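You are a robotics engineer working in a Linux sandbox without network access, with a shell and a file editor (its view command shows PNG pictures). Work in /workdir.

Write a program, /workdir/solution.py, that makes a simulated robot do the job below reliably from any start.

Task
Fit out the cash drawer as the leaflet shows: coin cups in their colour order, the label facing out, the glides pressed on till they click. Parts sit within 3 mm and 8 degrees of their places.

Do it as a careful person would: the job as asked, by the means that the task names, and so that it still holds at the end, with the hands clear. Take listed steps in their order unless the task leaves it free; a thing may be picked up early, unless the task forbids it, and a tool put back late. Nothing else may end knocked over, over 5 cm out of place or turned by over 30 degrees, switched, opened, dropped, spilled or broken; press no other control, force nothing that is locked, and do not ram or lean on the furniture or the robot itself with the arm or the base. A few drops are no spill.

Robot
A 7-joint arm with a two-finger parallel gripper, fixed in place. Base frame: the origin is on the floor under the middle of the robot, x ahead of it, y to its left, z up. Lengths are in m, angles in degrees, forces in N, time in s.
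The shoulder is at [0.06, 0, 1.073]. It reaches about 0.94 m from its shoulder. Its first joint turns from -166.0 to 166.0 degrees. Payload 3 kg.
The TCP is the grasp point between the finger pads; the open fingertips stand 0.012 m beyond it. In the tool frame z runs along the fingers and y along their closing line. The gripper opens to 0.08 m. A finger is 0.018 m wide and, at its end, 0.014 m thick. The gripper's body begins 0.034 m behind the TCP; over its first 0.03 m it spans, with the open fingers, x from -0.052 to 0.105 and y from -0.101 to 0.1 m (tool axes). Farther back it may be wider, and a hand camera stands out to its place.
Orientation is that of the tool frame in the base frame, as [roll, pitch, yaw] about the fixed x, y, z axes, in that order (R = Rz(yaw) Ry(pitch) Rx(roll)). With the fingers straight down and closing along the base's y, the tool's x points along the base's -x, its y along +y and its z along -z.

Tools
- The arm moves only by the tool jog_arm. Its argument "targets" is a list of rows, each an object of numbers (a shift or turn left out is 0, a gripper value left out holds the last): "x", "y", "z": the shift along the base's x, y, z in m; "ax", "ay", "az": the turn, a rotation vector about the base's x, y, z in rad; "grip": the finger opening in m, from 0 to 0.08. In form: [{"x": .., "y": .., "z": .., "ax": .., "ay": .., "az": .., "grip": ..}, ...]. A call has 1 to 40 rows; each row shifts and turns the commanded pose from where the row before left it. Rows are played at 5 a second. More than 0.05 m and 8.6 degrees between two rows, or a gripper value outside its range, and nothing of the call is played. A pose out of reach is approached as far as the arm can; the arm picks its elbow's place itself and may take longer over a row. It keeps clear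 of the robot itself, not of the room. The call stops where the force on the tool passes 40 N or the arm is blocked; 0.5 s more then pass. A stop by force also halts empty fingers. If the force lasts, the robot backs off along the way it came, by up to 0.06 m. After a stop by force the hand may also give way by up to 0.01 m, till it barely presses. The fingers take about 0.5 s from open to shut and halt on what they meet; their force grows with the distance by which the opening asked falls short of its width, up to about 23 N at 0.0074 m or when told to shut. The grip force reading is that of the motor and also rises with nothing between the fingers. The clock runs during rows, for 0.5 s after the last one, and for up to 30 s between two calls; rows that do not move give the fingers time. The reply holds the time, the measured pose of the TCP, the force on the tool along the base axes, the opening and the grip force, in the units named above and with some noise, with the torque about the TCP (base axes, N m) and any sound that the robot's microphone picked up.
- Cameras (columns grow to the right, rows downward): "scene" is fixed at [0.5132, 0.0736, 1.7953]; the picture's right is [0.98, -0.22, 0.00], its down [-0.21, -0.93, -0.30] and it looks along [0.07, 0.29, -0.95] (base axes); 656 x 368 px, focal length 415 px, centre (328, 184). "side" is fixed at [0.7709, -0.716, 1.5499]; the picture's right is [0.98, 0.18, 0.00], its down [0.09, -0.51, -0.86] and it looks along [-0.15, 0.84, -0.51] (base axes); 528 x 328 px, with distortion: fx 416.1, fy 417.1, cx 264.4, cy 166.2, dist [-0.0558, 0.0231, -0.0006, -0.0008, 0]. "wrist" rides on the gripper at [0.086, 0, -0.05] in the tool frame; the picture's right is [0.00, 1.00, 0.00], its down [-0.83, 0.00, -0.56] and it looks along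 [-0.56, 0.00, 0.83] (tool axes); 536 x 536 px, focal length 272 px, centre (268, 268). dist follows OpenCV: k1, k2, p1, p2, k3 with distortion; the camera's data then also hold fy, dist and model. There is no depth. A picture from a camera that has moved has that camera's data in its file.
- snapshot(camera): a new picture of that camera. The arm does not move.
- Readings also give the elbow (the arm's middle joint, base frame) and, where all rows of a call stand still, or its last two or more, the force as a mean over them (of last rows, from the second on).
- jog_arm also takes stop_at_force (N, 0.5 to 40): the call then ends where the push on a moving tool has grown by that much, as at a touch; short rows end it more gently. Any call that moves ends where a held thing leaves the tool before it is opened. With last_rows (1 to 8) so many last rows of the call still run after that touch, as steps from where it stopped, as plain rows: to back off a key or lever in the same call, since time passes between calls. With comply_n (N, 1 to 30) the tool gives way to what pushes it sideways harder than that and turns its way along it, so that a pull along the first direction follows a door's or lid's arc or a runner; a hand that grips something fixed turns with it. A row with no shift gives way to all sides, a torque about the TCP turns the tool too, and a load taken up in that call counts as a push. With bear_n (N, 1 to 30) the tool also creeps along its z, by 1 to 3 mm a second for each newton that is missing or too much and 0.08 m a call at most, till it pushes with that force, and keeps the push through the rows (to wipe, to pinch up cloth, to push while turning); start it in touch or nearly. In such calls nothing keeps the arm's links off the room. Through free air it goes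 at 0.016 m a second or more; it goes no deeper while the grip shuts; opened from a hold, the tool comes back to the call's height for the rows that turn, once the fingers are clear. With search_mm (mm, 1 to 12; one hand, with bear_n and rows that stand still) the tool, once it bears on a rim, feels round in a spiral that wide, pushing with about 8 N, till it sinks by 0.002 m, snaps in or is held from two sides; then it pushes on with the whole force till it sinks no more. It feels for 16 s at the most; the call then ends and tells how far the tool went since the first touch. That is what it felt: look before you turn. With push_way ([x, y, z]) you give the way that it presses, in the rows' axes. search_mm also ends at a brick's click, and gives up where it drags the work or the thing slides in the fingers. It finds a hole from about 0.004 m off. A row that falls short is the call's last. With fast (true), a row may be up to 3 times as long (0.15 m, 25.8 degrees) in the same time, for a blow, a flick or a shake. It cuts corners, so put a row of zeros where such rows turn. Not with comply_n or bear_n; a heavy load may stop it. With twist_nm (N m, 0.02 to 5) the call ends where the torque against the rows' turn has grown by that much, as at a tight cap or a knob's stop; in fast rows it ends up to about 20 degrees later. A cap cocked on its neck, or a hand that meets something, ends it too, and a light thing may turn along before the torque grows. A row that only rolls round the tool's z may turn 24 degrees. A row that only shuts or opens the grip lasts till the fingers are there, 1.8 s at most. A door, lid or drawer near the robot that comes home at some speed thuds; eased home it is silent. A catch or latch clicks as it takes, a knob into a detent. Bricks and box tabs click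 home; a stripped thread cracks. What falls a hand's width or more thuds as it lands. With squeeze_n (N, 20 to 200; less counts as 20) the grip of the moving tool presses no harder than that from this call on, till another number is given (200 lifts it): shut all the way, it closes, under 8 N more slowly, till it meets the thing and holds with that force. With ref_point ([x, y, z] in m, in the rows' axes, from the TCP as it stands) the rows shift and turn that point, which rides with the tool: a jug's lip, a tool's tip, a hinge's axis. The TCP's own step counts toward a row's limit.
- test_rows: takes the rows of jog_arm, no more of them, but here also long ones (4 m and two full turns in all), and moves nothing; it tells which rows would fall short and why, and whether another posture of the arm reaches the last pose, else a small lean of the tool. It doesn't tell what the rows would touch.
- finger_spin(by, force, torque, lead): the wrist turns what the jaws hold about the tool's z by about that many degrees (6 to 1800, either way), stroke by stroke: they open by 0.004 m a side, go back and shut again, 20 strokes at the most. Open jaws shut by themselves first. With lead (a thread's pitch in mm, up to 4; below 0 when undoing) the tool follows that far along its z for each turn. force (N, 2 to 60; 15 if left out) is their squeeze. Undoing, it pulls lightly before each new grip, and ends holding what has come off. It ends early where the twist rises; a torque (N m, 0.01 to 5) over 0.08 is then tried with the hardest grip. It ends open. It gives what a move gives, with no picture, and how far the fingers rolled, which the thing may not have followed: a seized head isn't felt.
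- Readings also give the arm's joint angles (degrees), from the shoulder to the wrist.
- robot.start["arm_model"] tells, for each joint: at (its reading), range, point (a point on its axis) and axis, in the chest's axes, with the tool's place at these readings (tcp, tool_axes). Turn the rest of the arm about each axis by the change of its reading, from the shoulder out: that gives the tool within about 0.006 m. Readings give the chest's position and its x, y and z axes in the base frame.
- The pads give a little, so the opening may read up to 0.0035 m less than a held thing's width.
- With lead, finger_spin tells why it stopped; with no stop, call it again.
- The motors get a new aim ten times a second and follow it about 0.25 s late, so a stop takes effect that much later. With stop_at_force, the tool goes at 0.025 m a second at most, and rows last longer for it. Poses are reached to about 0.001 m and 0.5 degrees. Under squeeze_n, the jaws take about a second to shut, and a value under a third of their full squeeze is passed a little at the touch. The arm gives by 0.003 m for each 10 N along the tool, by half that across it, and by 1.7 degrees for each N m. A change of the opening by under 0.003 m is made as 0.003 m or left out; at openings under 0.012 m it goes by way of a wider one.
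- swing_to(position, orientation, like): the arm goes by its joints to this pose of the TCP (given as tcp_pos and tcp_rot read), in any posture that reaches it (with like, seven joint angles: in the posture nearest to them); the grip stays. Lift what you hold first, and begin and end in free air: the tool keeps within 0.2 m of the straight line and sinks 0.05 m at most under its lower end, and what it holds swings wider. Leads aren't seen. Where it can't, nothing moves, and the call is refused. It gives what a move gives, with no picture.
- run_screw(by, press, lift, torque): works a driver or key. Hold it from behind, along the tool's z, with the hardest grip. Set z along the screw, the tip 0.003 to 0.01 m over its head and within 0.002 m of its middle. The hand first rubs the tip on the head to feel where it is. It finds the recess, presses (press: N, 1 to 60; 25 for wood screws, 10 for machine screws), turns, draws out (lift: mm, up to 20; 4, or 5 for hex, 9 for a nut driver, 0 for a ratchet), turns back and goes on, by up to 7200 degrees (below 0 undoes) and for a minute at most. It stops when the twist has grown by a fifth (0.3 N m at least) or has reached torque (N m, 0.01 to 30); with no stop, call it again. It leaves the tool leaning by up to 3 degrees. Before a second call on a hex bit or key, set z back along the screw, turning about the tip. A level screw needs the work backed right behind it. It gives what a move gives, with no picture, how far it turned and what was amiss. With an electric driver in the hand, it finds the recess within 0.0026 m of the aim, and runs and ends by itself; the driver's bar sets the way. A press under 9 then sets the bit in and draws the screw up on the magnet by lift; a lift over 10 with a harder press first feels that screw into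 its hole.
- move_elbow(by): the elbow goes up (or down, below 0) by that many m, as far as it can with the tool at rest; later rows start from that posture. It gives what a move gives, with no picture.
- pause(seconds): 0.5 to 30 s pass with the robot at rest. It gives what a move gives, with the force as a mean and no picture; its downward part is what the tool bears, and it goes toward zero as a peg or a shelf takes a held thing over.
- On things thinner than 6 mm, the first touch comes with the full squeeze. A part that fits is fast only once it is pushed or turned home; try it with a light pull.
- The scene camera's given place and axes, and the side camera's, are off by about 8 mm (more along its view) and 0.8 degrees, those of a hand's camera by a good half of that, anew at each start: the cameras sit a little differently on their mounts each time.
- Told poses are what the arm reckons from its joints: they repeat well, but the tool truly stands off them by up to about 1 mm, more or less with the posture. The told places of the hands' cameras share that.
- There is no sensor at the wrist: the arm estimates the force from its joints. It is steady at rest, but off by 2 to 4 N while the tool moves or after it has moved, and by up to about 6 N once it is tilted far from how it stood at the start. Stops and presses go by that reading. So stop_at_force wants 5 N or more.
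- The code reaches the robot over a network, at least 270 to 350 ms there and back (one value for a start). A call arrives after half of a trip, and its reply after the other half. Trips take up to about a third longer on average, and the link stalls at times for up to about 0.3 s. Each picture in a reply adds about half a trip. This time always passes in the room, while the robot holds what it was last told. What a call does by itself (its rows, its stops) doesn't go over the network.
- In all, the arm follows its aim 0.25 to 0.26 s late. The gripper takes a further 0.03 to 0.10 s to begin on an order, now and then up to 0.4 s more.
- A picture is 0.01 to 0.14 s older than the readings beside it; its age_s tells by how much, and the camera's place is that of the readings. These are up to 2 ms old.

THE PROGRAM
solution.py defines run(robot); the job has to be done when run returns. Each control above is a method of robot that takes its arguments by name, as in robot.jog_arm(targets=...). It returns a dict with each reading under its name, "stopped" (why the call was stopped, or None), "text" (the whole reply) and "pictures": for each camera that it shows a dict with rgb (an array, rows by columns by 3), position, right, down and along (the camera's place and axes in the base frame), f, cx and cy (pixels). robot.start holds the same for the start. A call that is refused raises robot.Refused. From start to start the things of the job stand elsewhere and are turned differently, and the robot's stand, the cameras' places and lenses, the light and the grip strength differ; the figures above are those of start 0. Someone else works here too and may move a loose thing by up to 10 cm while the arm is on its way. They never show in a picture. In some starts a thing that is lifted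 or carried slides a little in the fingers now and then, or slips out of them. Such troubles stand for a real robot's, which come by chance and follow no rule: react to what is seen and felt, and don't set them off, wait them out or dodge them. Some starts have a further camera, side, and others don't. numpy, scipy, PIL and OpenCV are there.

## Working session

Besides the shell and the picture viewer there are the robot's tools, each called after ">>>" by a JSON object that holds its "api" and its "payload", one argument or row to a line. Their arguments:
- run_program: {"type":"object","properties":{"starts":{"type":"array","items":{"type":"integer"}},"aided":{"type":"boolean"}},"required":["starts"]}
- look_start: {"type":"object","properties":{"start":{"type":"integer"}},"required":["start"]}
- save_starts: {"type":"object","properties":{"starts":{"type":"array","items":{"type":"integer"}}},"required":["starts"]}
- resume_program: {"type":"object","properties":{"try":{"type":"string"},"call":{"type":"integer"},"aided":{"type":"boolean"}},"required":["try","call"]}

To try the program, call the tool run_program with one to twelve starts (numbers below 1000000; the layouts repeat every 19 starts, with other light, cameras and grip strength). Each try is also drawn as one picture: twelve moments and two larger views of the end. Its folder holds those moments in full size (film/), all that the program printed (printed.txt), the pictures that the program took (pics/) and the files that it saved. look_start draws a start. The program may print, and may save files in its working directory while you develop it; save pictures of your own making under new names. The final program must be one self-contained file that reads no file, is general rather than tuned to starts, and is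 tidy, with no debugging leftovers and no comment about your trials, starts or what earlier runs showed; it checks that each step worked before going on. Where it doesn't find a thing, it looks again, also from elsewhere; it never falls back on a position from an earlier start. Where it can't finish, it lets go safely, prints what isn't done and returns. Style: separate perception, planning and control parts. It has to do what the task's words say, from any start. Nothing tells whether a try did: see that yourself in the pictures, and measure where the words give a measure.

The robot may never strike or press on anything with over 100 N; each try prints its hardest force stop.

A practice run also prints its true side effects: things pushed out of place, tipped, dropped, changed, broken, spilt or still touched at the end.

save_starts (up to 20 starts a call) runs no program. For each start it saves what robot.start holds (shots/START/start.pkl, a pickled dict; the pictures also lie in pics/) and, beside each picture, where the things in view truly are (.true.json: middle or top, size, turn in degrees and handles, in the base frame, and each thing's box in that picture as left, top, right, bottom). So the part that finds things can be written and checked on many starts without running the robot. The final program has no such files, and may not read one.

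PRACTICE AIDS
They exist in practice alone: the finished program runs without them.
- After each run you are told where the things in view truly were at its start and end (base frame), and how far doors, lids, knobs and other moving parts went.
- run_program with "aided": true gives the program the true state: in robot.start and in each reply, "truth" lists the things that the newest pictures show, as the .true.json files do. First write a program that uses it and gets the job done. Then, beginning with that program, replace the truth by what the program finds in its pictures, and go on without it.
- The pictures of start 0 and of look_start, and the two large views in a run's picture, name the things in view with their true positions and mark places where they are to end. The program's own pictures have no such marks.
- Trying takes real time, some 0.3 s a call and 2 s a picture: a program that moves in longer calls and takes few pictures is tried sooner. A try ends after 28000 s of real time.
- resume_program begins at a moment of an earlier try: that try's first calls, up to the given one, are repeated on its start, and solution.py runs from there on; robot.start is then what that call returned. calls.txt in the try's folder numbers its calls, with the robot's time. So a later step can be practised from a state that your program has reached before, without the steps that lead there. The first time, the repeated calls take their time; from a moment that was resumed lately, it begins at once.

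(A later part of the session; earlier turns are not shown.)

```bash
cd /workdir && cat src/30_pictures.py src/35_search.py src/40_drawer.py src/45_colours.py src/50_bench.py
```

```text
# ----------------------------------------------------------------------------
# Perception: pictures, and fitting shapes to their edges
# ----------------------------------------------------------------------------

GAMMA = 2.2


class Picture:
    """A camera picture with its pose and, for the hand camera, the hand that shows in it."""

    def __init__(self, data, tool=None, opening=None):
        self.rgb = np.asarray(data["rgb"])
        self.size = np.array(self.rgb.shape[1::-1])
        u, _, vt = np.linalg.svd(np.c_[data["right"], data["down"], data["along"]])
        self.told = np.eye(4)
        self.told[:3, :3] = u @ vt
        self.told[:3, 3] = 1000 * np.asarray(data["position"])
        self.camera = self.told
        self.focal = np.array([data["f"], data.get("fy", data["f"])])
        self.centre = np.array([data["cx"], data["cy"]]) - 0.5
        self.distortion = data.get("dist")
        self.tool, self.opening = tool, opening
        self.blockers = [] if tool is None else [(finger_shape(opening), tool)]
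        self.tone = np.sqrt(self.rgb.astype(np.float32) + 8) * 16
        self.linear = (self.rgb.astype(np.float32) + 8) ** GAMMA
        self._gradients = {}

    def mounted(self, correction):
        """Applies the correction of the camera's mount."""
        self.camera = self.told @ correction
        return self

    @property
    def eye(self):
        return self.camera[:3, 3]

    def pixels(self, local):
        """Pixels of points given in the camera's frame."""
        n = local[..., :2] / np.maximum(local[..., 2:], 1e-3)
        if self.distortion is not None:
            r2 = np.minimum((n ** 2).sum(-1, keepdims=True), 1.5)
            n = n * (1 + self.distortion[0] * r2 + self.distortion[1] * r2 ** 2)
        return n * self.focal + self.centre

    def project(self, points):
        return self.pixels(apply(inverse(self.camera), points))

    def rays(self, pixels):
        n = (np.asarray(pixels, float) - self.centre) / self.focal
        return np.concatenate([n, np.ones_like(n[..., :1])], -1) @ self.camera[:3, :3].T

    def on_level(self, pixels, z):
        """Where the rays through the pixels meet the level z."""
        rays = self.rays(pixels)
        return self.eye + rays * (z - self.eye[2]) / np.minimum(rays[..., 2:], -1e-6)

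    def inside(self, pixels, border=5):
        return ((pixels > border) & (pixels < self.size - 1 - border)).all(-1)

    def shows(self, points, others=()):
        """Which points lie in the picture with neither the hand nor the other things before them."""
        shown = self.inside(self.project(points))
        for shape, T in itertools.chain(self.blockers, others):
            back = inverse(T)
            shown[shown] = ~shape.hides(apply(back, points[shown]), apply(back, self.eye), shape.margin)
        return shown

    def colours(self, points):
        """The colours at points of the base frame."""
        px = self.project(points).astype(np.float32).reshape(-1, points.shape[-2], 2)
        return cv2.remap(self.rgb, px, None, cv2.INTER_LINEAR).reshape(points.shape).astype(np.float32)

    def gradients(self, blur):
        """Products of the colour gradients (xx, xy, yy), and the gradient of brightness."""
        if blur not in self._gradients:
            smooth = cv2.GaussianBlur(self.tone, (0, 0), blur)
            gx, gy = (cv2.Sobel(smooth, cv2.CV_32F, *d) / 8 for d in ((1, 0), (0, 1)))
            self._gradients[blur] = (np.dstack([(a * b).mean(2) for a, b in ((gx, gx), (gx, gy), (gy, gy))]),
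                                     np.dstack([gx.mean(2), gy.mean(2)]))
        return self._gradients[blur]

    def contrast(self, pixels, normals, lights, blur):
        """From 0 to 1: how clearly an edge with these normals and lights passes through the pixels."""
        px = pixels.astype(np.float32).reshape(-1, pixels.shape[-2], 2)
        g, slope = (cv2.remap(m, px, None, cv2.INTER_LINEAR).reshape(pixels.shape[:-1] + (-1,))
                    for m in self.gradients(blur))
        nx, ny = normals[..., 0], normals[..., 1]
        across = g[..., 0] * nx * nx + 2 * g[..., 1] * nx * ny + g[..., 2] * ny * ny
        clear = np.sqrt(np.maximum(across - 2 * (g[..., 0] + g[..., 2] - across), 0))
        clear = np.where(lights * (slope[..., 0] * nx + slope[..., 1] * ny) < 0, 0.1 * clear, clear)
        return clear / (clear + 6.0 / (0.8 + blur))

    def edges_near(self, pixels, normals, lights, reach):
        """For each pixel, the distance along its normal to the edge that stands out, and its strength."""
        taps = span(reach + 1.5, 0.5)
        along = normals[:, ::-1] * (1, -1)
        px = (pixels[:, None, None] + taps[:, None, None] * normals[:, None, None]
              + span(2, 1)[:, None] * along[:, None, None])
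        samples = cv2.remap(self.linear, px.astype(np.float32).reshape(len(px), -1, 2), None,
                            cv2.INTER_CUBIC, borderMode=cv2.BORDER_REPLICATE)
        profile = samples.reshape(len(px), len(taps), -1, 3).mean(2)
        rise = (profile[:, 4:] - profile[:, :-4] + profile[:, 3:-1] - profile[:, 1:-3]) / 3
        slope, taps = np.sqrt((rise ** 2).mean(2)), taps[3:-3]
        left, mid, right = slope[:, :-2], slope[:, 1:-1], slope[:, 2:]
        level = np.maximum(profile[:, 3:-3].mean(2), 1.0)
        merit = np.where((mid >= left) & (mid > right), mid, 0) * 8 / GAMMA * level ** (0.5 / GAMMA - 1)
        merit[lights[:, None] * rise[:, 1:-1].sum(2) < 0] = 0
        best = (np.sqrt(merit) * np.exp(-0.5 * (taps / (0.8 * reach)) ** 2)).argmax(1)
        left, mid, right, merit = (a[np.arange(len(px)), best] for a in (left, mid, right, merit))
        fine = 0.25 * (left - right) / np.minimum(left - 2 * mid + right, -1e-6)
        return taps[best] + np.clip(fine, -0.25, 0.25), merit


class Sighting:
    """The part of a shape's outline that shows in a picture when the shape stands at a pose."""

    def __init__(self, picture, shape, T, others=()):
        self.picture = picture
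        points, tangents, lights = shape.outline(apply(inverse(T), picture.eye))
        self.total = len(points)
        shown = picture.shows(apply(T, points), others)
        self.points, self.tangents, self.lights = points[shown], tangents[shown], lights[shown]

    def image(self, T):
        """Pixels and their normals for a pose, or for a stack of poses, in the base frame."""
        local = inverse(self.picture.camera) @ T
        R, t = np.swapaxes(local[..., :3, :3], -1, -2), local[..., None, :3, 3]
        pixels = self.picture.pixels(self.points @ R + t)
        run = self.picture.pixels((self.points + 0.1 * self.tangents) @ R + t) - pixels
        return pixels, unit(run[..., ::-1] * (1, -1))

    def scores(self, poses, blur):
        """Mean edge contrast along the outline for each pose."""
        if len(self.points) == 0:
            return np.zeros(len(poses))
        chunks = np.array_split(poses, 1 + len(poses) * len(self.points) // 200000)
        return np.concatenate([self.picture.contrast(*self.image(c), self.lights, blur).mean(1) for c in chunks])

    def match(self, T, reach):
        """Pairs the outline with the nearest edges of the picture."""
        self.pixels, self.normals = self.image(T)
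        self.distance, self.strength = np.zeros(0), np.zeros(0)
        if len(self.points):
            self.distance, self.strength = self.picture.edges_near(self.pixels, self.normals, self.lights, reach)
        self.weight = np.clip((self.strength - 1.0) / 4.0, 0, 1)
        return self

    def misfit(self, T):
        pixels = self.picture.pixels(apply(inverse(self.picture.camera) @ T, self.points))
        return ((pixels - self.pixels) * self.normals).sum(1) - self.distance


class Fit:
    """What a fit found: its parameters, their covariance, and how much of the outline lay on edges."""

    def __init__(self, x, covariance, good):
        self.x, self.covariance = x, covariance
        self.count, self.support = int(good.sum()), good.sum() / max(len(good), 1)


def fit_edges(views, placement, prior, start=None, reaches=(4, 2.5, 2)):
    """Finds the parameters that lay shapes on the pictures' edges.

    views are (picture, shape, hiding things); placement(x) gives one pose for each of them;
    prior is the spread that each parameter is expected to have about zero.
    """
    prior = np.asarray(prior, float)
    x = np.zeros(len(prior)) if start is None else np.array(start, float)
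    for reach in reaches:
        seen = [Sighting(p, shape, T, others).match(T, reach)
                for (p, shape, others), T in zip(views, placement(x))]

        def misfit(at):
            return np.concatenate([s.misfit(T) for s, T in zip(seen, placement(at))])

        trust = np.concatenate([s.weight for s in seen])
        error = misfit(x)
        J = np.stack([(misfit(x + 0.01 * e) - error) / 0.01 for e in np.eye(len(x))], 1)
        step = np.zeros(len(x))
        for scale in np.geomspace(reach / 2, reach / 4, 8):
            w = 2.0 * trust / (1 + ((error + J @ step) / scale) ** 2) ** 2
            H = J.T @ (J * w[:, None]) + np.diag(prior ** -2)
            step = -np.linalg.solve(H, J.T @ (w * error) + x / prior ** 2)
        x, error = x + step, error + J @ step
    return Fit(x, np.linalg.inv(H), (abs(error) < 1.0) & (trust > 0.2))
def sweep(pictures, shape, frame, region, levels, yaws, cell, blur, count=6, others=(), apart=(12, 12)):
    """The likeliest upright poses of a shape in a region (x0, x1, y0, y1) of a frame, by its edges.

    Gives (evidence, pose) pairs, the best first, that lie this far apart along the shape's x or y.
    """
    pad = int(np.linalg.norm(np.vstack(shape.corners)[:, :2], axis=1).max() / cell) + 3
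    xs, ys = (low + cell * np.arange(-pad, int((high - low) / cell) + 1 + pad) for low, high in (region[:2], region[2:]))
    nx, ny, ground = len(xs) - 2 * pad, len(ys) - 2 * pad, grid(xs, ys, [0]).reshape(len(xs), len(ys), 3)
    storey = max(cell, 3.0)

    @functools.cache
    def layer(picture, height):
        points = apply(frame, ground + height * storey * Z)
        shown = picture.shows(points[::2, ::2].reshape(-1, 3), others).reshape(points[::2, ::2].shape[:2])
        pixels = picture.project(points)
        runs = [(picture.project(points + 0.1 * axis) - pixels).astype(np.float32) for axis in frame[:3, :3].T]
        return pixels, runs, shown.repeat(2, 0).repeat(2, 1)[:len(xs), :len(ys)]

    @functools.cache
    def response(picture, height, heading, light):
        pixels, runs, shown = layer(picture, height)
        run = runs[2] if heading is None else math.cos(heading) * runs[0] + math.sin(heading) * runs[1]
        return np.where(shown, picture.contrast(pixels, unit(run[..., ::-1] * (1, -1)), light, blur) - 0.25, 0).astype(np.float32)

    best, choice = np.full((nx, ny), -np.inf), np.zeros((nx, ny, 2))
    for yaw in yaws:
        turn = upright(0, 0, 0, yaw)
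        middle = frame @ upright(np.mean(region[:2]), np.mean(region[2:]), np.mean(levels), yaw)
        marks = []
        for picture in pictures:
            points, tangents, lights = shape.outline(apply(inverse(middle), picture.eye))
            pick = np.unique(np.linspace(0, len(points) - 1, 90).astype(int))
            for point, tangent, light in zip(apply(turn, points[pick]), apply(turn, tangents[pick]), lights[pick]):
                half, step = divmod(round(math.atan2(tangent[1], tangent[0]) * 8 / math.pi), 8)
                heading, sense = (None, np.sign(tangent[2])) if abs(tangent[2]) > 0.7 else (step * math.pi / 8, (-1) ** half)
                marks.append((picture, point[2], heading, light * sense, *(pad + np.round(point[:2] / cell).astype(int))))
        for level in levels:
            total = np.zeros((nx, ny), np.float32)
            for picture, z, heading, light, i, j in marks:
                total += response(picture, round((level + z) / storey), heading, light)[i:i + nx, j:j + ny]
            total *= len(pictures) / len(marks)
            choice[total > best] = level, yaw
            best = np.maximum(best, total)
    found, places = [], ground[pad:pad + nx, pad:pad + ny]
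    while len(found) < count and best.max() > 0:
        i, j = np.unravel_index(best.argmax(), best.shape)
        T = upright(*places[i, j, :2], *choice[i, j])
        found.append((best[i, j], frame @ T))
        best[(abs(apply(inverse(T), places)[..., :2]) < apart).all(-1)] = 0
    return found


def settle(pictures, shape, T, prior, others=(), reaches=(4, 2.5, 2), pivot=(0, 0, 0)):
    """Refines a shape's pose; prior is its spread along and about the shape's own axes. Gives the pose and the fit."""
    def placement(x):
        return [T @ about(pivot, x)] * len(pictures)

    fit = fit_edges([(picture, shape, others) for picture in pictures], placement, np.maximum(prior, 1e-3), reaches=reaches)
    return placement(fit.x)[0], fit
# ----------------------------------------------------------------------------
# Perception: the drawer, and the true seat of the hand camera
# ----------------------------------------------------------------------------

POSTURE_ERROR = np.repeat([0.4, 0.05], 3)


def spot_drawer(pictures, shoulder):
    """Rough poses of whatever looks like the drawer within the arm's reach, the likeliest first."""
    region = (shoulder[0] - 850, shoulder[0] + 850, shoulder[1] - 850, shoulder[1] + 850)
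    found = []
    for picture in pictures:
        levels = shoulder[2] - np.arange(250, 450, 40)
        for _, T in sweep([picture], DRAWER, np.eye(4), region, levels, np.arange(0, 360, 3), 7, 1.4, count=4, apart=(15, 15)):
            T, fit = settle([picture], DRAWER, T, (10, 10, 30, 0, 0, 3), reaches=(4, 3, 2, 2))
            if fit.support > 0.7 and fit.count > 300:
                found.append((fit.support, T))
    return [T for _, T in sorted(found, key=lambda item: -item[0])]


def sight_drawer(picture, drawer, prior, others=(), reaches=(4, 2.5, 2)):
    """Where the drawer seems to be in one picture; the fit's parameters are the camera's displacement."""
    seen = inverse(picture.camera) @ drawer

    def placement(x):
        return [picture.camera @ inverse(offset(x)) @ seen]

    fit = fit_edges([(picture, DRAWER, others)], placement, prior, reaches=reaches)
    return placement(fit.x)[0], fit


def catch_drawer(picture, guess, room):
    """Like sight_drawer, from a guess that may be off by room."""
    tries = sweep([picture], DRAWER, guess, (-room, room, -room, room), span(room, 6), span(room / 10, 1), 3, 2.0, count=3)
    sights = [sight_drawer(picture, T, np.repeat([10, 1.0], 3), reaches=(6, 4, 2.5, 2)) for _, T in tries]
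    sights = [sight for sight in sights if sight[1].support > 0.55 and sight[1].count > 80]
    return max(sights, key=lambda sight: sight[1].support, default=None)


def calibrate(sights, guess):
    """The camera mount's correction and the drawer's pose that explain (picture, seen pose, fit) best."""
    scales = [np.linalg.cholesky(np.linalg.inv(3 * fit.covariance + np.diag(POSTURE_ERROR ** 2))).T for *_, fit in sights]

    def misfit(x):
        rows = [x[:6] / (6, 6, 12, 0.6, 0.6, 0.6)]
        for (picture, seen, _), scale in zip(sights, scales):
            camera = guess @ upright(*x[6:]) @ inverse(seen) @ picture.camera
            error = inverse(camera) @ picture.told @ offset(x[:6])
            rows.append(scale @ np.r_[error[:3, 3], turn_of(error)])
        return np.concatenate(rows)

    x = least_squares(misfit, least_squares(misfit, np.zeros(10)).x, loss="soft_l1", f_scale=2.0).x
    return offset(x[:6]), guess @ upright(*x[6:])
# ----------------------------------------------------------------------------
# Perception: colours, and the leaflet
# ----------------------------------------------------------------------------

HUES = {"red": (335, 378, 0.35), "yellow": (38, 70, 0.38), "green": (80, 170, 0.22), "blue": (195, 255, 0.28)}


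def colour_masks(rgb, white, strictness=1.0):
    """For each cup colour, which of the pixels have its hue and enough saturation."""
    hsv = cv2.cvtColor((rgb / (255 * white)).astype(np.float32).reshape(-1, 1, 3), cv2.COLOR_RGB2HSV).reshape(rgb.shape)
    return {name: ((hsv[..., 0] - low) % 360 < high - low) & (hsv[..., 1] > least * strictness) & (hsv[..., 2] > 0.08)
            for name, (low, high, least) in HUES.items()}


def surface_colours(pictures, T, points, others=()):
    """The colours at those of a thing's points that show in the pictures."""
    points = apply(T, points)
    return np.vstack([p.colours(points)[p.shows(points, others)] for p in pictures])


def leaflet_patches(picture, drawer, mask):
    """The largest patches of a mask that lie on the leaflet, as (how far right, centre, area)."""
    mask = cv2.morphologyEx(mask.astype(np.uint8), cv2.MORPH_CLOSE, np.ones((3, 3)))
    _, _, stats, centres = cv2.connectedComponentsWithStats(mask)
    eye, rays, areas = apply(inverse(drawer), picture.eye), picture.rays(centres) @ drawer[:3, :3], stats[:, 4]
    keep = np.flatnonzero(LEAFLET.hides(eye + 1000 * rays, eye) & (areas > 20) & (areas < 3000))
    return [(rays[i, 0] / rays[i, 1], centres[i], areas[i]) for i in keep[np.argsort(-areas[keep])][:7]]


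def read_cup_order(picture, drawer, white):
    """The cups' colours from left to right in the leaflet's drawings of the drawer, or None."""
    smooth = cv2.GaussianBlur(picture.rgb.astype(np.float32), (0, 0), 1.0)
    votes = collections.Counter()
    for strictness in (0.7, 1.0, 1.3):
        patches = [[(*patch, name) for patch in leaflet_patches(picture, drawer, mask)]
                   for name, mask in colour_masks(smooth, white, strictness).items()]
        for row in itertools.product(*patches):
            _, centres, areas, names = zip(*sorted(row, key=lambda patch: patch[0]))
            gaps = np.diff(centres, axis=0)
            pitch = np.linalg.norm(gaps.mean(0))
            even = np.linalg.norm(gaps - gaps.mean(0), axis=1).max() < 0.25 * pitch
            if even and max(areas) < 2.2 * min(areas) and pitch < 1.9 * math.sqrt(np.mean(areas)):
                votes[names] += sum(areas)
    order, weight = (votes.most_common(1) or [(None, 0)])[0]
    return order if weight > 0.75 * sum(votes.values()) else None


def print_on(pictures, T):
    """How strongly print shows on the front of a label at this pose."""
    points = apply(T, grid(span(17, 0.7), [-1], np.arange(17, 24)))
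    marks = [0.0]
    for picture in pictures:
        if unit(apply(inverse(T), picture.eye))[1] < -0.2 and picture.shows(points).all():
            tone = np.log(picture.colours(points)[:, 1] + 8).reshape(-1, 7)
            marks.append(abs(tone[4:] - tone[:-4]).mean())
    return max(marks)
# ----------------------------------------------------------------------------
# Perception: the parts on the bench and in the hand
# ----------------------------------------------------------------------------

@dataclasses.dataclass(eq=False)
class Part:
    kind: Kind
    pose: np.ndarray
    colour: str = None
    fitted: bool = False
    home: np.ndarray = None    # where it can be put back


class Bench:
    """What is known of the drawer, the parts and the hand camera."""

    def __init__(self, picture):
        self.lens = inverse(picture.tool) @ picture.told
        self.mount, self.white = np.eye(4), np.ones(3)
        self.drawer = None
        self.parts = []
        self.spots = []
        self.misses = []

    def things(self, but=None):
        return [(DRAWER, self.drawer)] + [(p.kind.shape, p.pose) for p in self.parts if p is not but]

    def spare(self, kind, colour=None):
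        return [p for p in self.parts if p.kind is kind and not p.fitted and colour in (None, p.colour)]

    def missing(self, kind):
        return len(kind.places) - sum(p.kind is kind for p in self.parts)

    def vacate(self, part):
        """Notes the spot that a part leaves free."""
        on_board = DRAWER.distance(apply(inverse(self.drawer), [part.pose[:3, 3]])) > 30
        if on_board or part.home is None:
            part.home = part.pose
        if on_board and (part.kind.levels is LOOSE or part.kind.is_long):
            self.spots.append(part.pose[:3, 3] + SLOT_DEPTH * Z * part.kind.is_long)

    def doubt(self, part):
        """Forgets the spare parts of its kind, and notes that this one gave trouble where it seemed to be."""
        self.misses.append((part.kind, part.pose[:3, 3]))
        self.parts = [p for p in self.parts if p.fitted or p.kind is not part.kind]

    def balance(self, picture):
        """Takes the drawer's grey as white."""
        grey = np.median(surface_colours([picture], self.drawer, grid(span(60, 10), [-111], [RIM])), 0)
        self.white = grey / grey.mean()

    def search(self, kind, pictures, region):
        """Adds the parts of a kind that stand in a region of the drawer's frame and are not known yet."""
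        missing = self.missing(kind)
        if missing == 0:
            return
        yaws = np.arange(0, 180 if kind.is_plate else kind.period or 1, 1.0 if kind.is_long else 4.0)
        apart = (200, 10) if kind.is_long else (14, 14)
        for evidence, T in sweep(pictures, kind.shape, self.drawer, region, kind.levels, yaws, 2.0, 1.3,
                                 missing + 4, self.things(), apart):
            T, fit = settle(pictures, kind.shape, T @ about(kind.grip, (0, 0, 0, kind.sag, 0, 0)),
                            (3, 3, 3, kind.sag / 3, 0, 4 if kind.period else 0), self.things(), pivot=kind.grip)
            part = Part(kind, self.squared(kind, T, pictures))
            misses = sum(k is kind and np.linalg.norm(at - T[:3, 3]) < 8 for k, at in self.misses)
            if missing and misses < 3 and evidence > 0.12 * len(pictures) and self.believable(part, pictures, fit):
                self.parts.append(part)
                missing -= 1

    def review(self, pictures, region):
        """Forgets the spare parts that the pictures should show and don't, and looks for all that are missing."""
        for part in [p for p in self.parts if not p.fitted and p.kind.levels is LOOSE]:
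            others = self.things(part)
            if all(picture.shows(apply(part.pose, part.kind.corners), others).mean() > 0.7 for picture in pictures):
                _, fit = settle(pictures, part.kind.shape, part.pose, (1, 1, 0.5, 0, 0, 1), others)
                if not self.believable(part, pictures, fit, part):
                    self.parts.remove(part)
        for kind in KINDS:
            self.search(kind, pictures, region)

    def squared(self, kind, T, pictures):
        """Stands a part on the nearest known level, and tells a plate's front from its back."""
        local = inverse(self.drawer) @ T
        rise = min((level - local[2, 3] for level in kind.levels), key=abs)
        T = shifted(T, rise * Z) if abs(rise) < 2.5 and not kind.sag else T
        about_face = upright(0, 0, 0, 180)
        if kind.is_plate and abs(wrap(yaw_of(local) - yaw_of(kind.places[0]))) > 90:
            T = T @ about_face
        if kind is LABEL and print_on(pictures, T @ about_face) > max(0.06, 2 * print_on(pictures, T)):
            T = T @ about_face
        return T

    def believable(self, part, pictures, fit, known=None):
        """Whether a fit shows a part of that kind where no other one is; notes a cup's colour."""
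        kind, others = part.kind, self.things(known)
        middle = apply(part.pose, [(0, 0, kind.size[2] / 2)])
        if fit.support < 0.55 or fit.count < 20 or any(s.distance(apply(inverse(T), middle)) < 3 for s, T in others[1:]):
            return False
        if kind is CUP:
            colours = surface_colours(pictures, part.pose, grid((-24, -14, 0, 14, 24), span(16, 8), [34]), others)
            shares = {name: mask.mean() for name, mask in colour_masks(colours, self.white).items()} if len(colours) else {}
            name = max(shares, key=shares.get, default=None)
            if name is None or shares[name] < 0.4 or part.colour not in (None, name):
                return False
            part.colour = name
        if kind is GLIDE:
            top = surface_colours(pictures, part.pose, circle(4, 12, 8), others) / self.white
            return len(top) > 0 and np.median(top.min(1) / np.maximum(top.max(1), 1)) > 0.78 and np.median(top) > 90
        return True

    def refit(self, part, picture):
        """Measures a part again from near; tells whether it is still there."""
        kind, others = part.kind, self.things(part)
        loose = kind.levels is LOOSE
        prior = (*[2.0 if loose else 0.7] * 2, 0.4, kind.sag / 3, 0, (2.0 if loose else 0.5) * bool(kind.period))
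        guesses = [part.pose]
        if loose:
            yaws = span(12, 3) if kind.period else [0]
            guesses += [T for _, T in sweep([picture], kind.shape, part.pose, (-24, 24, -24, 24), [0], yaws, 1.5, 2.0, 2, others)]
        T, fit = max((settle([picture], kind.shape, T, prior, others, (6, 4, 2.5, 2), kind.grip) for T in guesses),
                     key=lambda found: found[1].support)
        if not self.believable(dataclasses.replace(part, pose=T), [picture], fit, part):
            return False
        if kind.is_plate:
            poses = np.array([T @ pose(along * X) for along in span(5, 0.1)])
            scores = Sighting(picture, plate_ends(*kind.size[::2]), T, others).scores(poses, 0.8)
            T = poses[scores.argmax()]
        part.pose = T
        return True

    def in_hand(self, part, picture, held):
        """The part's pose in the tool frame, from what it was before; it may have slid down since."""
        kind = part.kind

        def evidence(slide):
            T = shifted(picture.tool @ held, -slide * Z)
            return Sighting(picture, kind.shape, T).scores(T[None], 1.0)[0] + 0.04 * (abs(slide) <= 1)

        def placement(x):
            return [shifted(picture.tool @ offset(x) @ held, -slide * (slide > 1) * Z)]

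        slide = 0 if kind.is_plate else max(np.arange(-1, 14, 0.5), key=evidence)
        prior = (0.1, 0.15, 0.1) if kind.is_plate else (0.6, 0.15, 1.0)
        fit = fit_edges([(picture, kind.shape, ())], placement, (*prior, *kind.sway), reaches=(6, 4, 2.5, 2))
        return inverse(picture.tool) @ placement(fit.x)[0] if fit.support > 0.4 else held

    def drawer_in(self, picture):
        """The drawer's pose as this very picture shows it, which cancels the arm's and the camera's errors."""
        T, fit = sight_drawer(picture, self.drawer, np.repeat([0.7, 0.08], 3), self.things()[1:])
        return T if fit.support > 0.4 else self.drawer
```

```bash
cd /workdir && cat src/60_planning.py src/70_arm.py
```

```text
# ----------------------------------------------------------------------------
# Planning: poses that the arm reaches and that touch nothing
# ----------------------------------------------------------------------------

TWIST_RANGE = (-188.0, 98.0)
SKYLINE = 80.0


def hand_pose(position, heading, lean=0.0):
    """Fingers down, the camera looking toward the heading; a lean swings the fingertips that way."""
    return upright(*position, heading) @ pose(turn=(0, 180, 0)) @ pose(turn=(0, -lean, 0))


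def grip_pose(kind, heading, lean):
    """The tool's pose in the frame of a part that it holds."""
    x, y, z = kind.grip
    tips = 12 * math.cos(math.radians(lean)) + 8 * abs(math.sin(math.radians(lean)))
    return hand_pose((x, y, max(z, kind.tips + tips)), heading, lean)


class Reach:
    """What the arm can reach, from the lengths in its model."""

    def __init__(self, start):
        model = start["arm_model"]
        axes, origin = np.array(start["chest axes"]), 1000 * np.array(start["chest position"])
        self.shoulder, elbow, wrist, tcp = 1000 * np.array([*(model["point"][i] for i in (1, 3, 4)), model["tcp"]]) @ axes + origin
        self.length = np.linalg.norm(elbow - self.shoulder) + np.linalg.norm(wrist - elbow)
        fingers = np.array(model["tool_axes"][2]) @ axes
        self.back, self.aside = (tcp - wrist) @ fingers, np.linalg.norm(np.cross(tcp - wrist, fingers))

    def slack(self, T):
        """How much farther the arm could stretch."""
        x, y, z = apply(inverse(T), self.shoulder)
        return self.length - math.hypot(math.hypot(x, y) - self.aside, z + self.back)

    def bearing(self, position):
        return math.degrees(math.atan2(*(position - self.shoulder)[1::-1]))

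    def posture(self, T):
        """Position, tilt of the fingers as a rotation vector, and twist of the last joint."""
        axis = np.cross(-Z, T[:3, 2])
        tilt = unit(axis) * math.degrees(math.atan2(np.linalg.norm(axis), -T[2, 2]))
        heading = yaw_of(pose(turn=-tilt) @ T) + 180
        middle = np.mean(TWIST_RANGE)
        return np.r_[T[:3, 3], tilt, middle + wrap(self.bearing(T[:3, 3]) - heading - middle)]

    def tool(self, posture):
        return moved(hand_pose(posture[:3], self.bearing(posture[:3]) - posture[6]), np.r_[0, 0, 0, posture[3:6]])

    def allows(self, T, slack=3.0):
        return self.slack(T) >= slack and TWIST_RANGE[0] <= self.posture(T)[6] <= TWIST_RANGE[1]


class Planner:
    """Chooses viewpoints, grips and routes among the things on the bench."""

    def __init__(self, reach, bench):
        self.reach, self.bench = reach, bench

    def clearance(self, points, but=None):
        """The distance from points to the nearest thing."""
        least = np.inf
        for shape, T in [(LEAFLET, self.bench.drawer)] + self.bench.things(but):
            local, corners = apply(inverse(T), points), np.vstack(shape.corners)
            near = ((local > corners.min(0) - 25) & (local < corners.max(0) + 25)).all(1)
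            if near.any():
                least = min(least, shape.distance(local[near]))
        return least

    def viewpoint(self, target, heading, distance, lean=0.0):
        """A pose from which the camera looks at a point of the drawer's frame, about as asked."""
        hand = hand_points(80)
        choices = grid(span(90, 10), np.arange(0, 45, 5), (0, 30, 60))
        for turn, more, back in choices[np.argsort(abs(choices) @ (1, 1.5, 1))]:
            T = self.bench.drawer @ hand_pose(target, heading + turn, lean + more)
            T = T @ pose(-apply(self.bench.lens, (distance + back) * Z))
            points = apply(T, hand)
            if (self.reach.allows(T, 15) and points[:, 2].min() > self.bench.drawer[2, 3] + SKYLINE
                    and self.clearance(points) > 20):
                return T
        raise Setback("no viewpoint is within reach")

    def rating(self, T, part, opening):
        """The cost of a tool pose at a part; infinite if the arm can't take it or the hand would touch something."""
        if not self.reach.allows(T):
            return np.inf
        room = self.clearance(apply(T, hand_points(opening)), part) if opening else np.inf
        cost = 0.5 * max(0, 25 - self.reach.slack(T)) + 2 * max(0, 5 - room) + 0.02 * abs(self.reach.posture(T)[6])
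        return cost if room > 0.5 else np.inf

    def hold(self, part, start, goal):
        """The best hold for carrying a part from a pose to a goal pose, which may be None.

        Gives the tool's pose in the part's frame and the goal turned as suits the arm, or None.
        """
        kind, best, least = part.kind, None, np.inf
        turns = np.arange(0, 360, kind.period or 10)

        @functools.cache
        def cost(at_goal, heading, lean):
            T = (goal if at_goal else levelled(start, kind.grip)) @ grip_pose(kind, heading, lean)
            if at_goal and kind is LABEL:
                T = shifted(T, max(0.0, self.bench.drawer[2, 3] + RIM + 18 - T[2, 3]) * Z)
            return self.rating(T, part, kind.opening)

        for lean in sorted(span(40, 4), key=abs):
            for heading in kind.headings if 0.4 * abs(lean) < least else ():
                first = 0.4 * abs(lean) + cost(False, heading, lean)
                for turn in turns if first < least else ():
                    total = first + (0 if goal is None else cost(True, (heading + turn) % 360, lean))
                    if total < least:
                        best, least = (grip_pose(kind, heading, lean), goal if goal is None else goal @ upright(0, 0, 0, turn)), total
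        return best

    def stopover(self, part, goal):
        """A hold and a free spot for setting a part down where it can be gripped anew for its goal."""
        first = self.hold(part, part.pose, None)
        corners = np.vstack([grid(*(np.linspace(a, b, 8) for a, b in zip(c.min(0), c.max(0)))) for c in part.kind.shape.corners])
        for spot in sorted(self.bench.spots, key=lambda spot: np.linalg.norm(spot - part.pose[:3, 3])) if first else ():
            for turn in sorted(span(180, 30), key=abs):
                T = upright(*spot, yaw_of(part.pose) + turn)
                if (self.rating(T @ first[0], part, part.kind.opening) < 6 and self.clearance(apply(T, corners), part) > 6
                        and self.hold(part, T, goal)):
                    return first[0], T
        raise Setback(f"the {part.kind.name} can't be gripped where it is")

    def press_pose(self, part, tool):
        """The tool, turned as it is, with its fingertips on a part's crown; a thin edge gets one fingertip."""
        low = np.clip(-40 * tool[2, 0], -7, 7)
        aside = 6 if part.kind.width < 5 else 0
        return shifted(tool, apply(part.pose, part.kind.crown) - apply(tool, (low, aside, 12)))

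    def route(self, start, goal, body, length):
        """Poses that lead up, across and down to the goal, with the body's points clear of everything."""
        floor = self.bench.drawer[2, 3] + SKYLINE

        def raised(T):
            return shifted(T, max(0.0, floor - apply(T, body)[:, 2].min()) * Z)

        first, last = self.reach.posture(raised(start)), self.reach.posture(raised(goal))
        porch = np.r_[apply(self.bench.drawer, (0, -110, 0))[:2], max(first[2], last[2]), 0, 0, 0]
        for corners in ([first, last], [first, np.r_[porch, first[6]], np.r_[porch, last[6]], last]):
            across = [raised(start)] + [raised(T) for a, b in zip(corners, corners[1:]) for T in self.sweep(a, b, length)]
            if all(self.reach.slack(T) > 0 and LEAFLET.distance(apply(inverse(self.bench.drawer) @ T, body)) > 4 for T in across):
                break
        poses = [start] + across + [goal]
        return [T for a, b in zip(poses, poses[1:]) if np.abs(change(a, b)).max() > 0.3 for T in steps(a, b, length + 2, 8)]

    def sweep(self, a, b, length):
        way = b - a
        turn = abs(way[6] - wrap(self.reach.bearing(b[:3]) - self.reach.bearing(a[:3])))
        count = max(1, math.ceil(max(np.linalg.norm(way[:3]) / length, math.hypot(turn, *way[3:6]) / 7)))
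        return [self.reach.tool(a + way * (i + 1) / count) for i in range(count)]
# ----------------------------------------------------------------------------
# Control: the arm
# ----------------------------------------------------------------------------

class Arm:
    """Moves the tool and keeps the newest readings."""

    def __init__(self, robot):
        self.robot, self.clicks = robot, 0
        self._read(robot.start)

    def _read(self, reply):
        self.tool = pose(1000 * np.array(reply["tcp_pos"]))
        self.tool[:3, :3] = Rotation.from_euler("xyz", reply["tcp_rot"], degrees=True).as_matrix()
        self.opening = 1000 * reply["opening"]
        self.force = np.array(reply.get("mean force", reply["force"]))
        self.joints = reply["joint angles"]
        self.stopped = reply["stopped"]
        self.clicks += "heard:" in reply["text"] and any(sound in reply["text"].split("heard:")[1] for sound in ("snap", "click"))

    def follow(self, poses, **options):
        """Goes through the poses, one a row; tells whether it came to the end."""
        at = self.tool
        for first in range(0, len(poses), 40):
            rows = []
            for T in poses[first:first + 40]:
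                way, at = change(at, T), T
                rows.append(dict(zip(("x", "y", "z", "ax", "ay", "az"), map(float, np.r_[way[:3] / 1000, np.radians(way[3:])]))))
            self._read(self.robot.jog_arm(targets=rows, **options))
            if self.stopped:
                return False
        return True

    def move(self, goal, length, **options):
        return self.follow(steps(self.tool, goal, length), **options)

    def steer(self, goal, length, **options):
        """Like move, but leaves the smallest errors alone, since the joints stick and then jump."""
        way, axes = change(self.tool, goal), np.array([unit(goal[:2, 3]), unit(goal[1::-1, 3] * (-1, 1))])
        aside = axes @ way[:2]
        way[:2] = aside * np.select([abs(aside) < 0.25, abs(aside) < 1.5], [0, 0.65], 1) @ axes
        way[3:] *= abs(way[3:]) > 0.3
        return self.move(moved(self.tool, way), length, **options)

    def grip(self, opening):
        if abs(opening - self.opening) > 1 or self.stopped:
            self._read(self.robot.jog_arm(targets=[{"grip": opening / 1000}]))

    def feel(self, width, force):
        """Bears down and feels round for a hole."""
        self._read(self.robot.jog_arm(targets=[{"z": 0.0}] * 5, bear_n=force, search_mm=width, push_way=[0, 0, -1]))

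    def rest(self, seconds=0.5):
        self._read(self.robot.pause(seconds=seconds))

    def raise_elbow(self):
        if abs(self.joints[2]) > 20:
            self._read(self.robot.move_elbow(by=0.15))

    def picture(self, camera="wrist"):
        self.rest()
        data = self.robot.snapshot(camera=camera)["pictures"][camera]
        return Picture(data, self.tool, self.opening) if camera == "wrist" else Picture(data)
```

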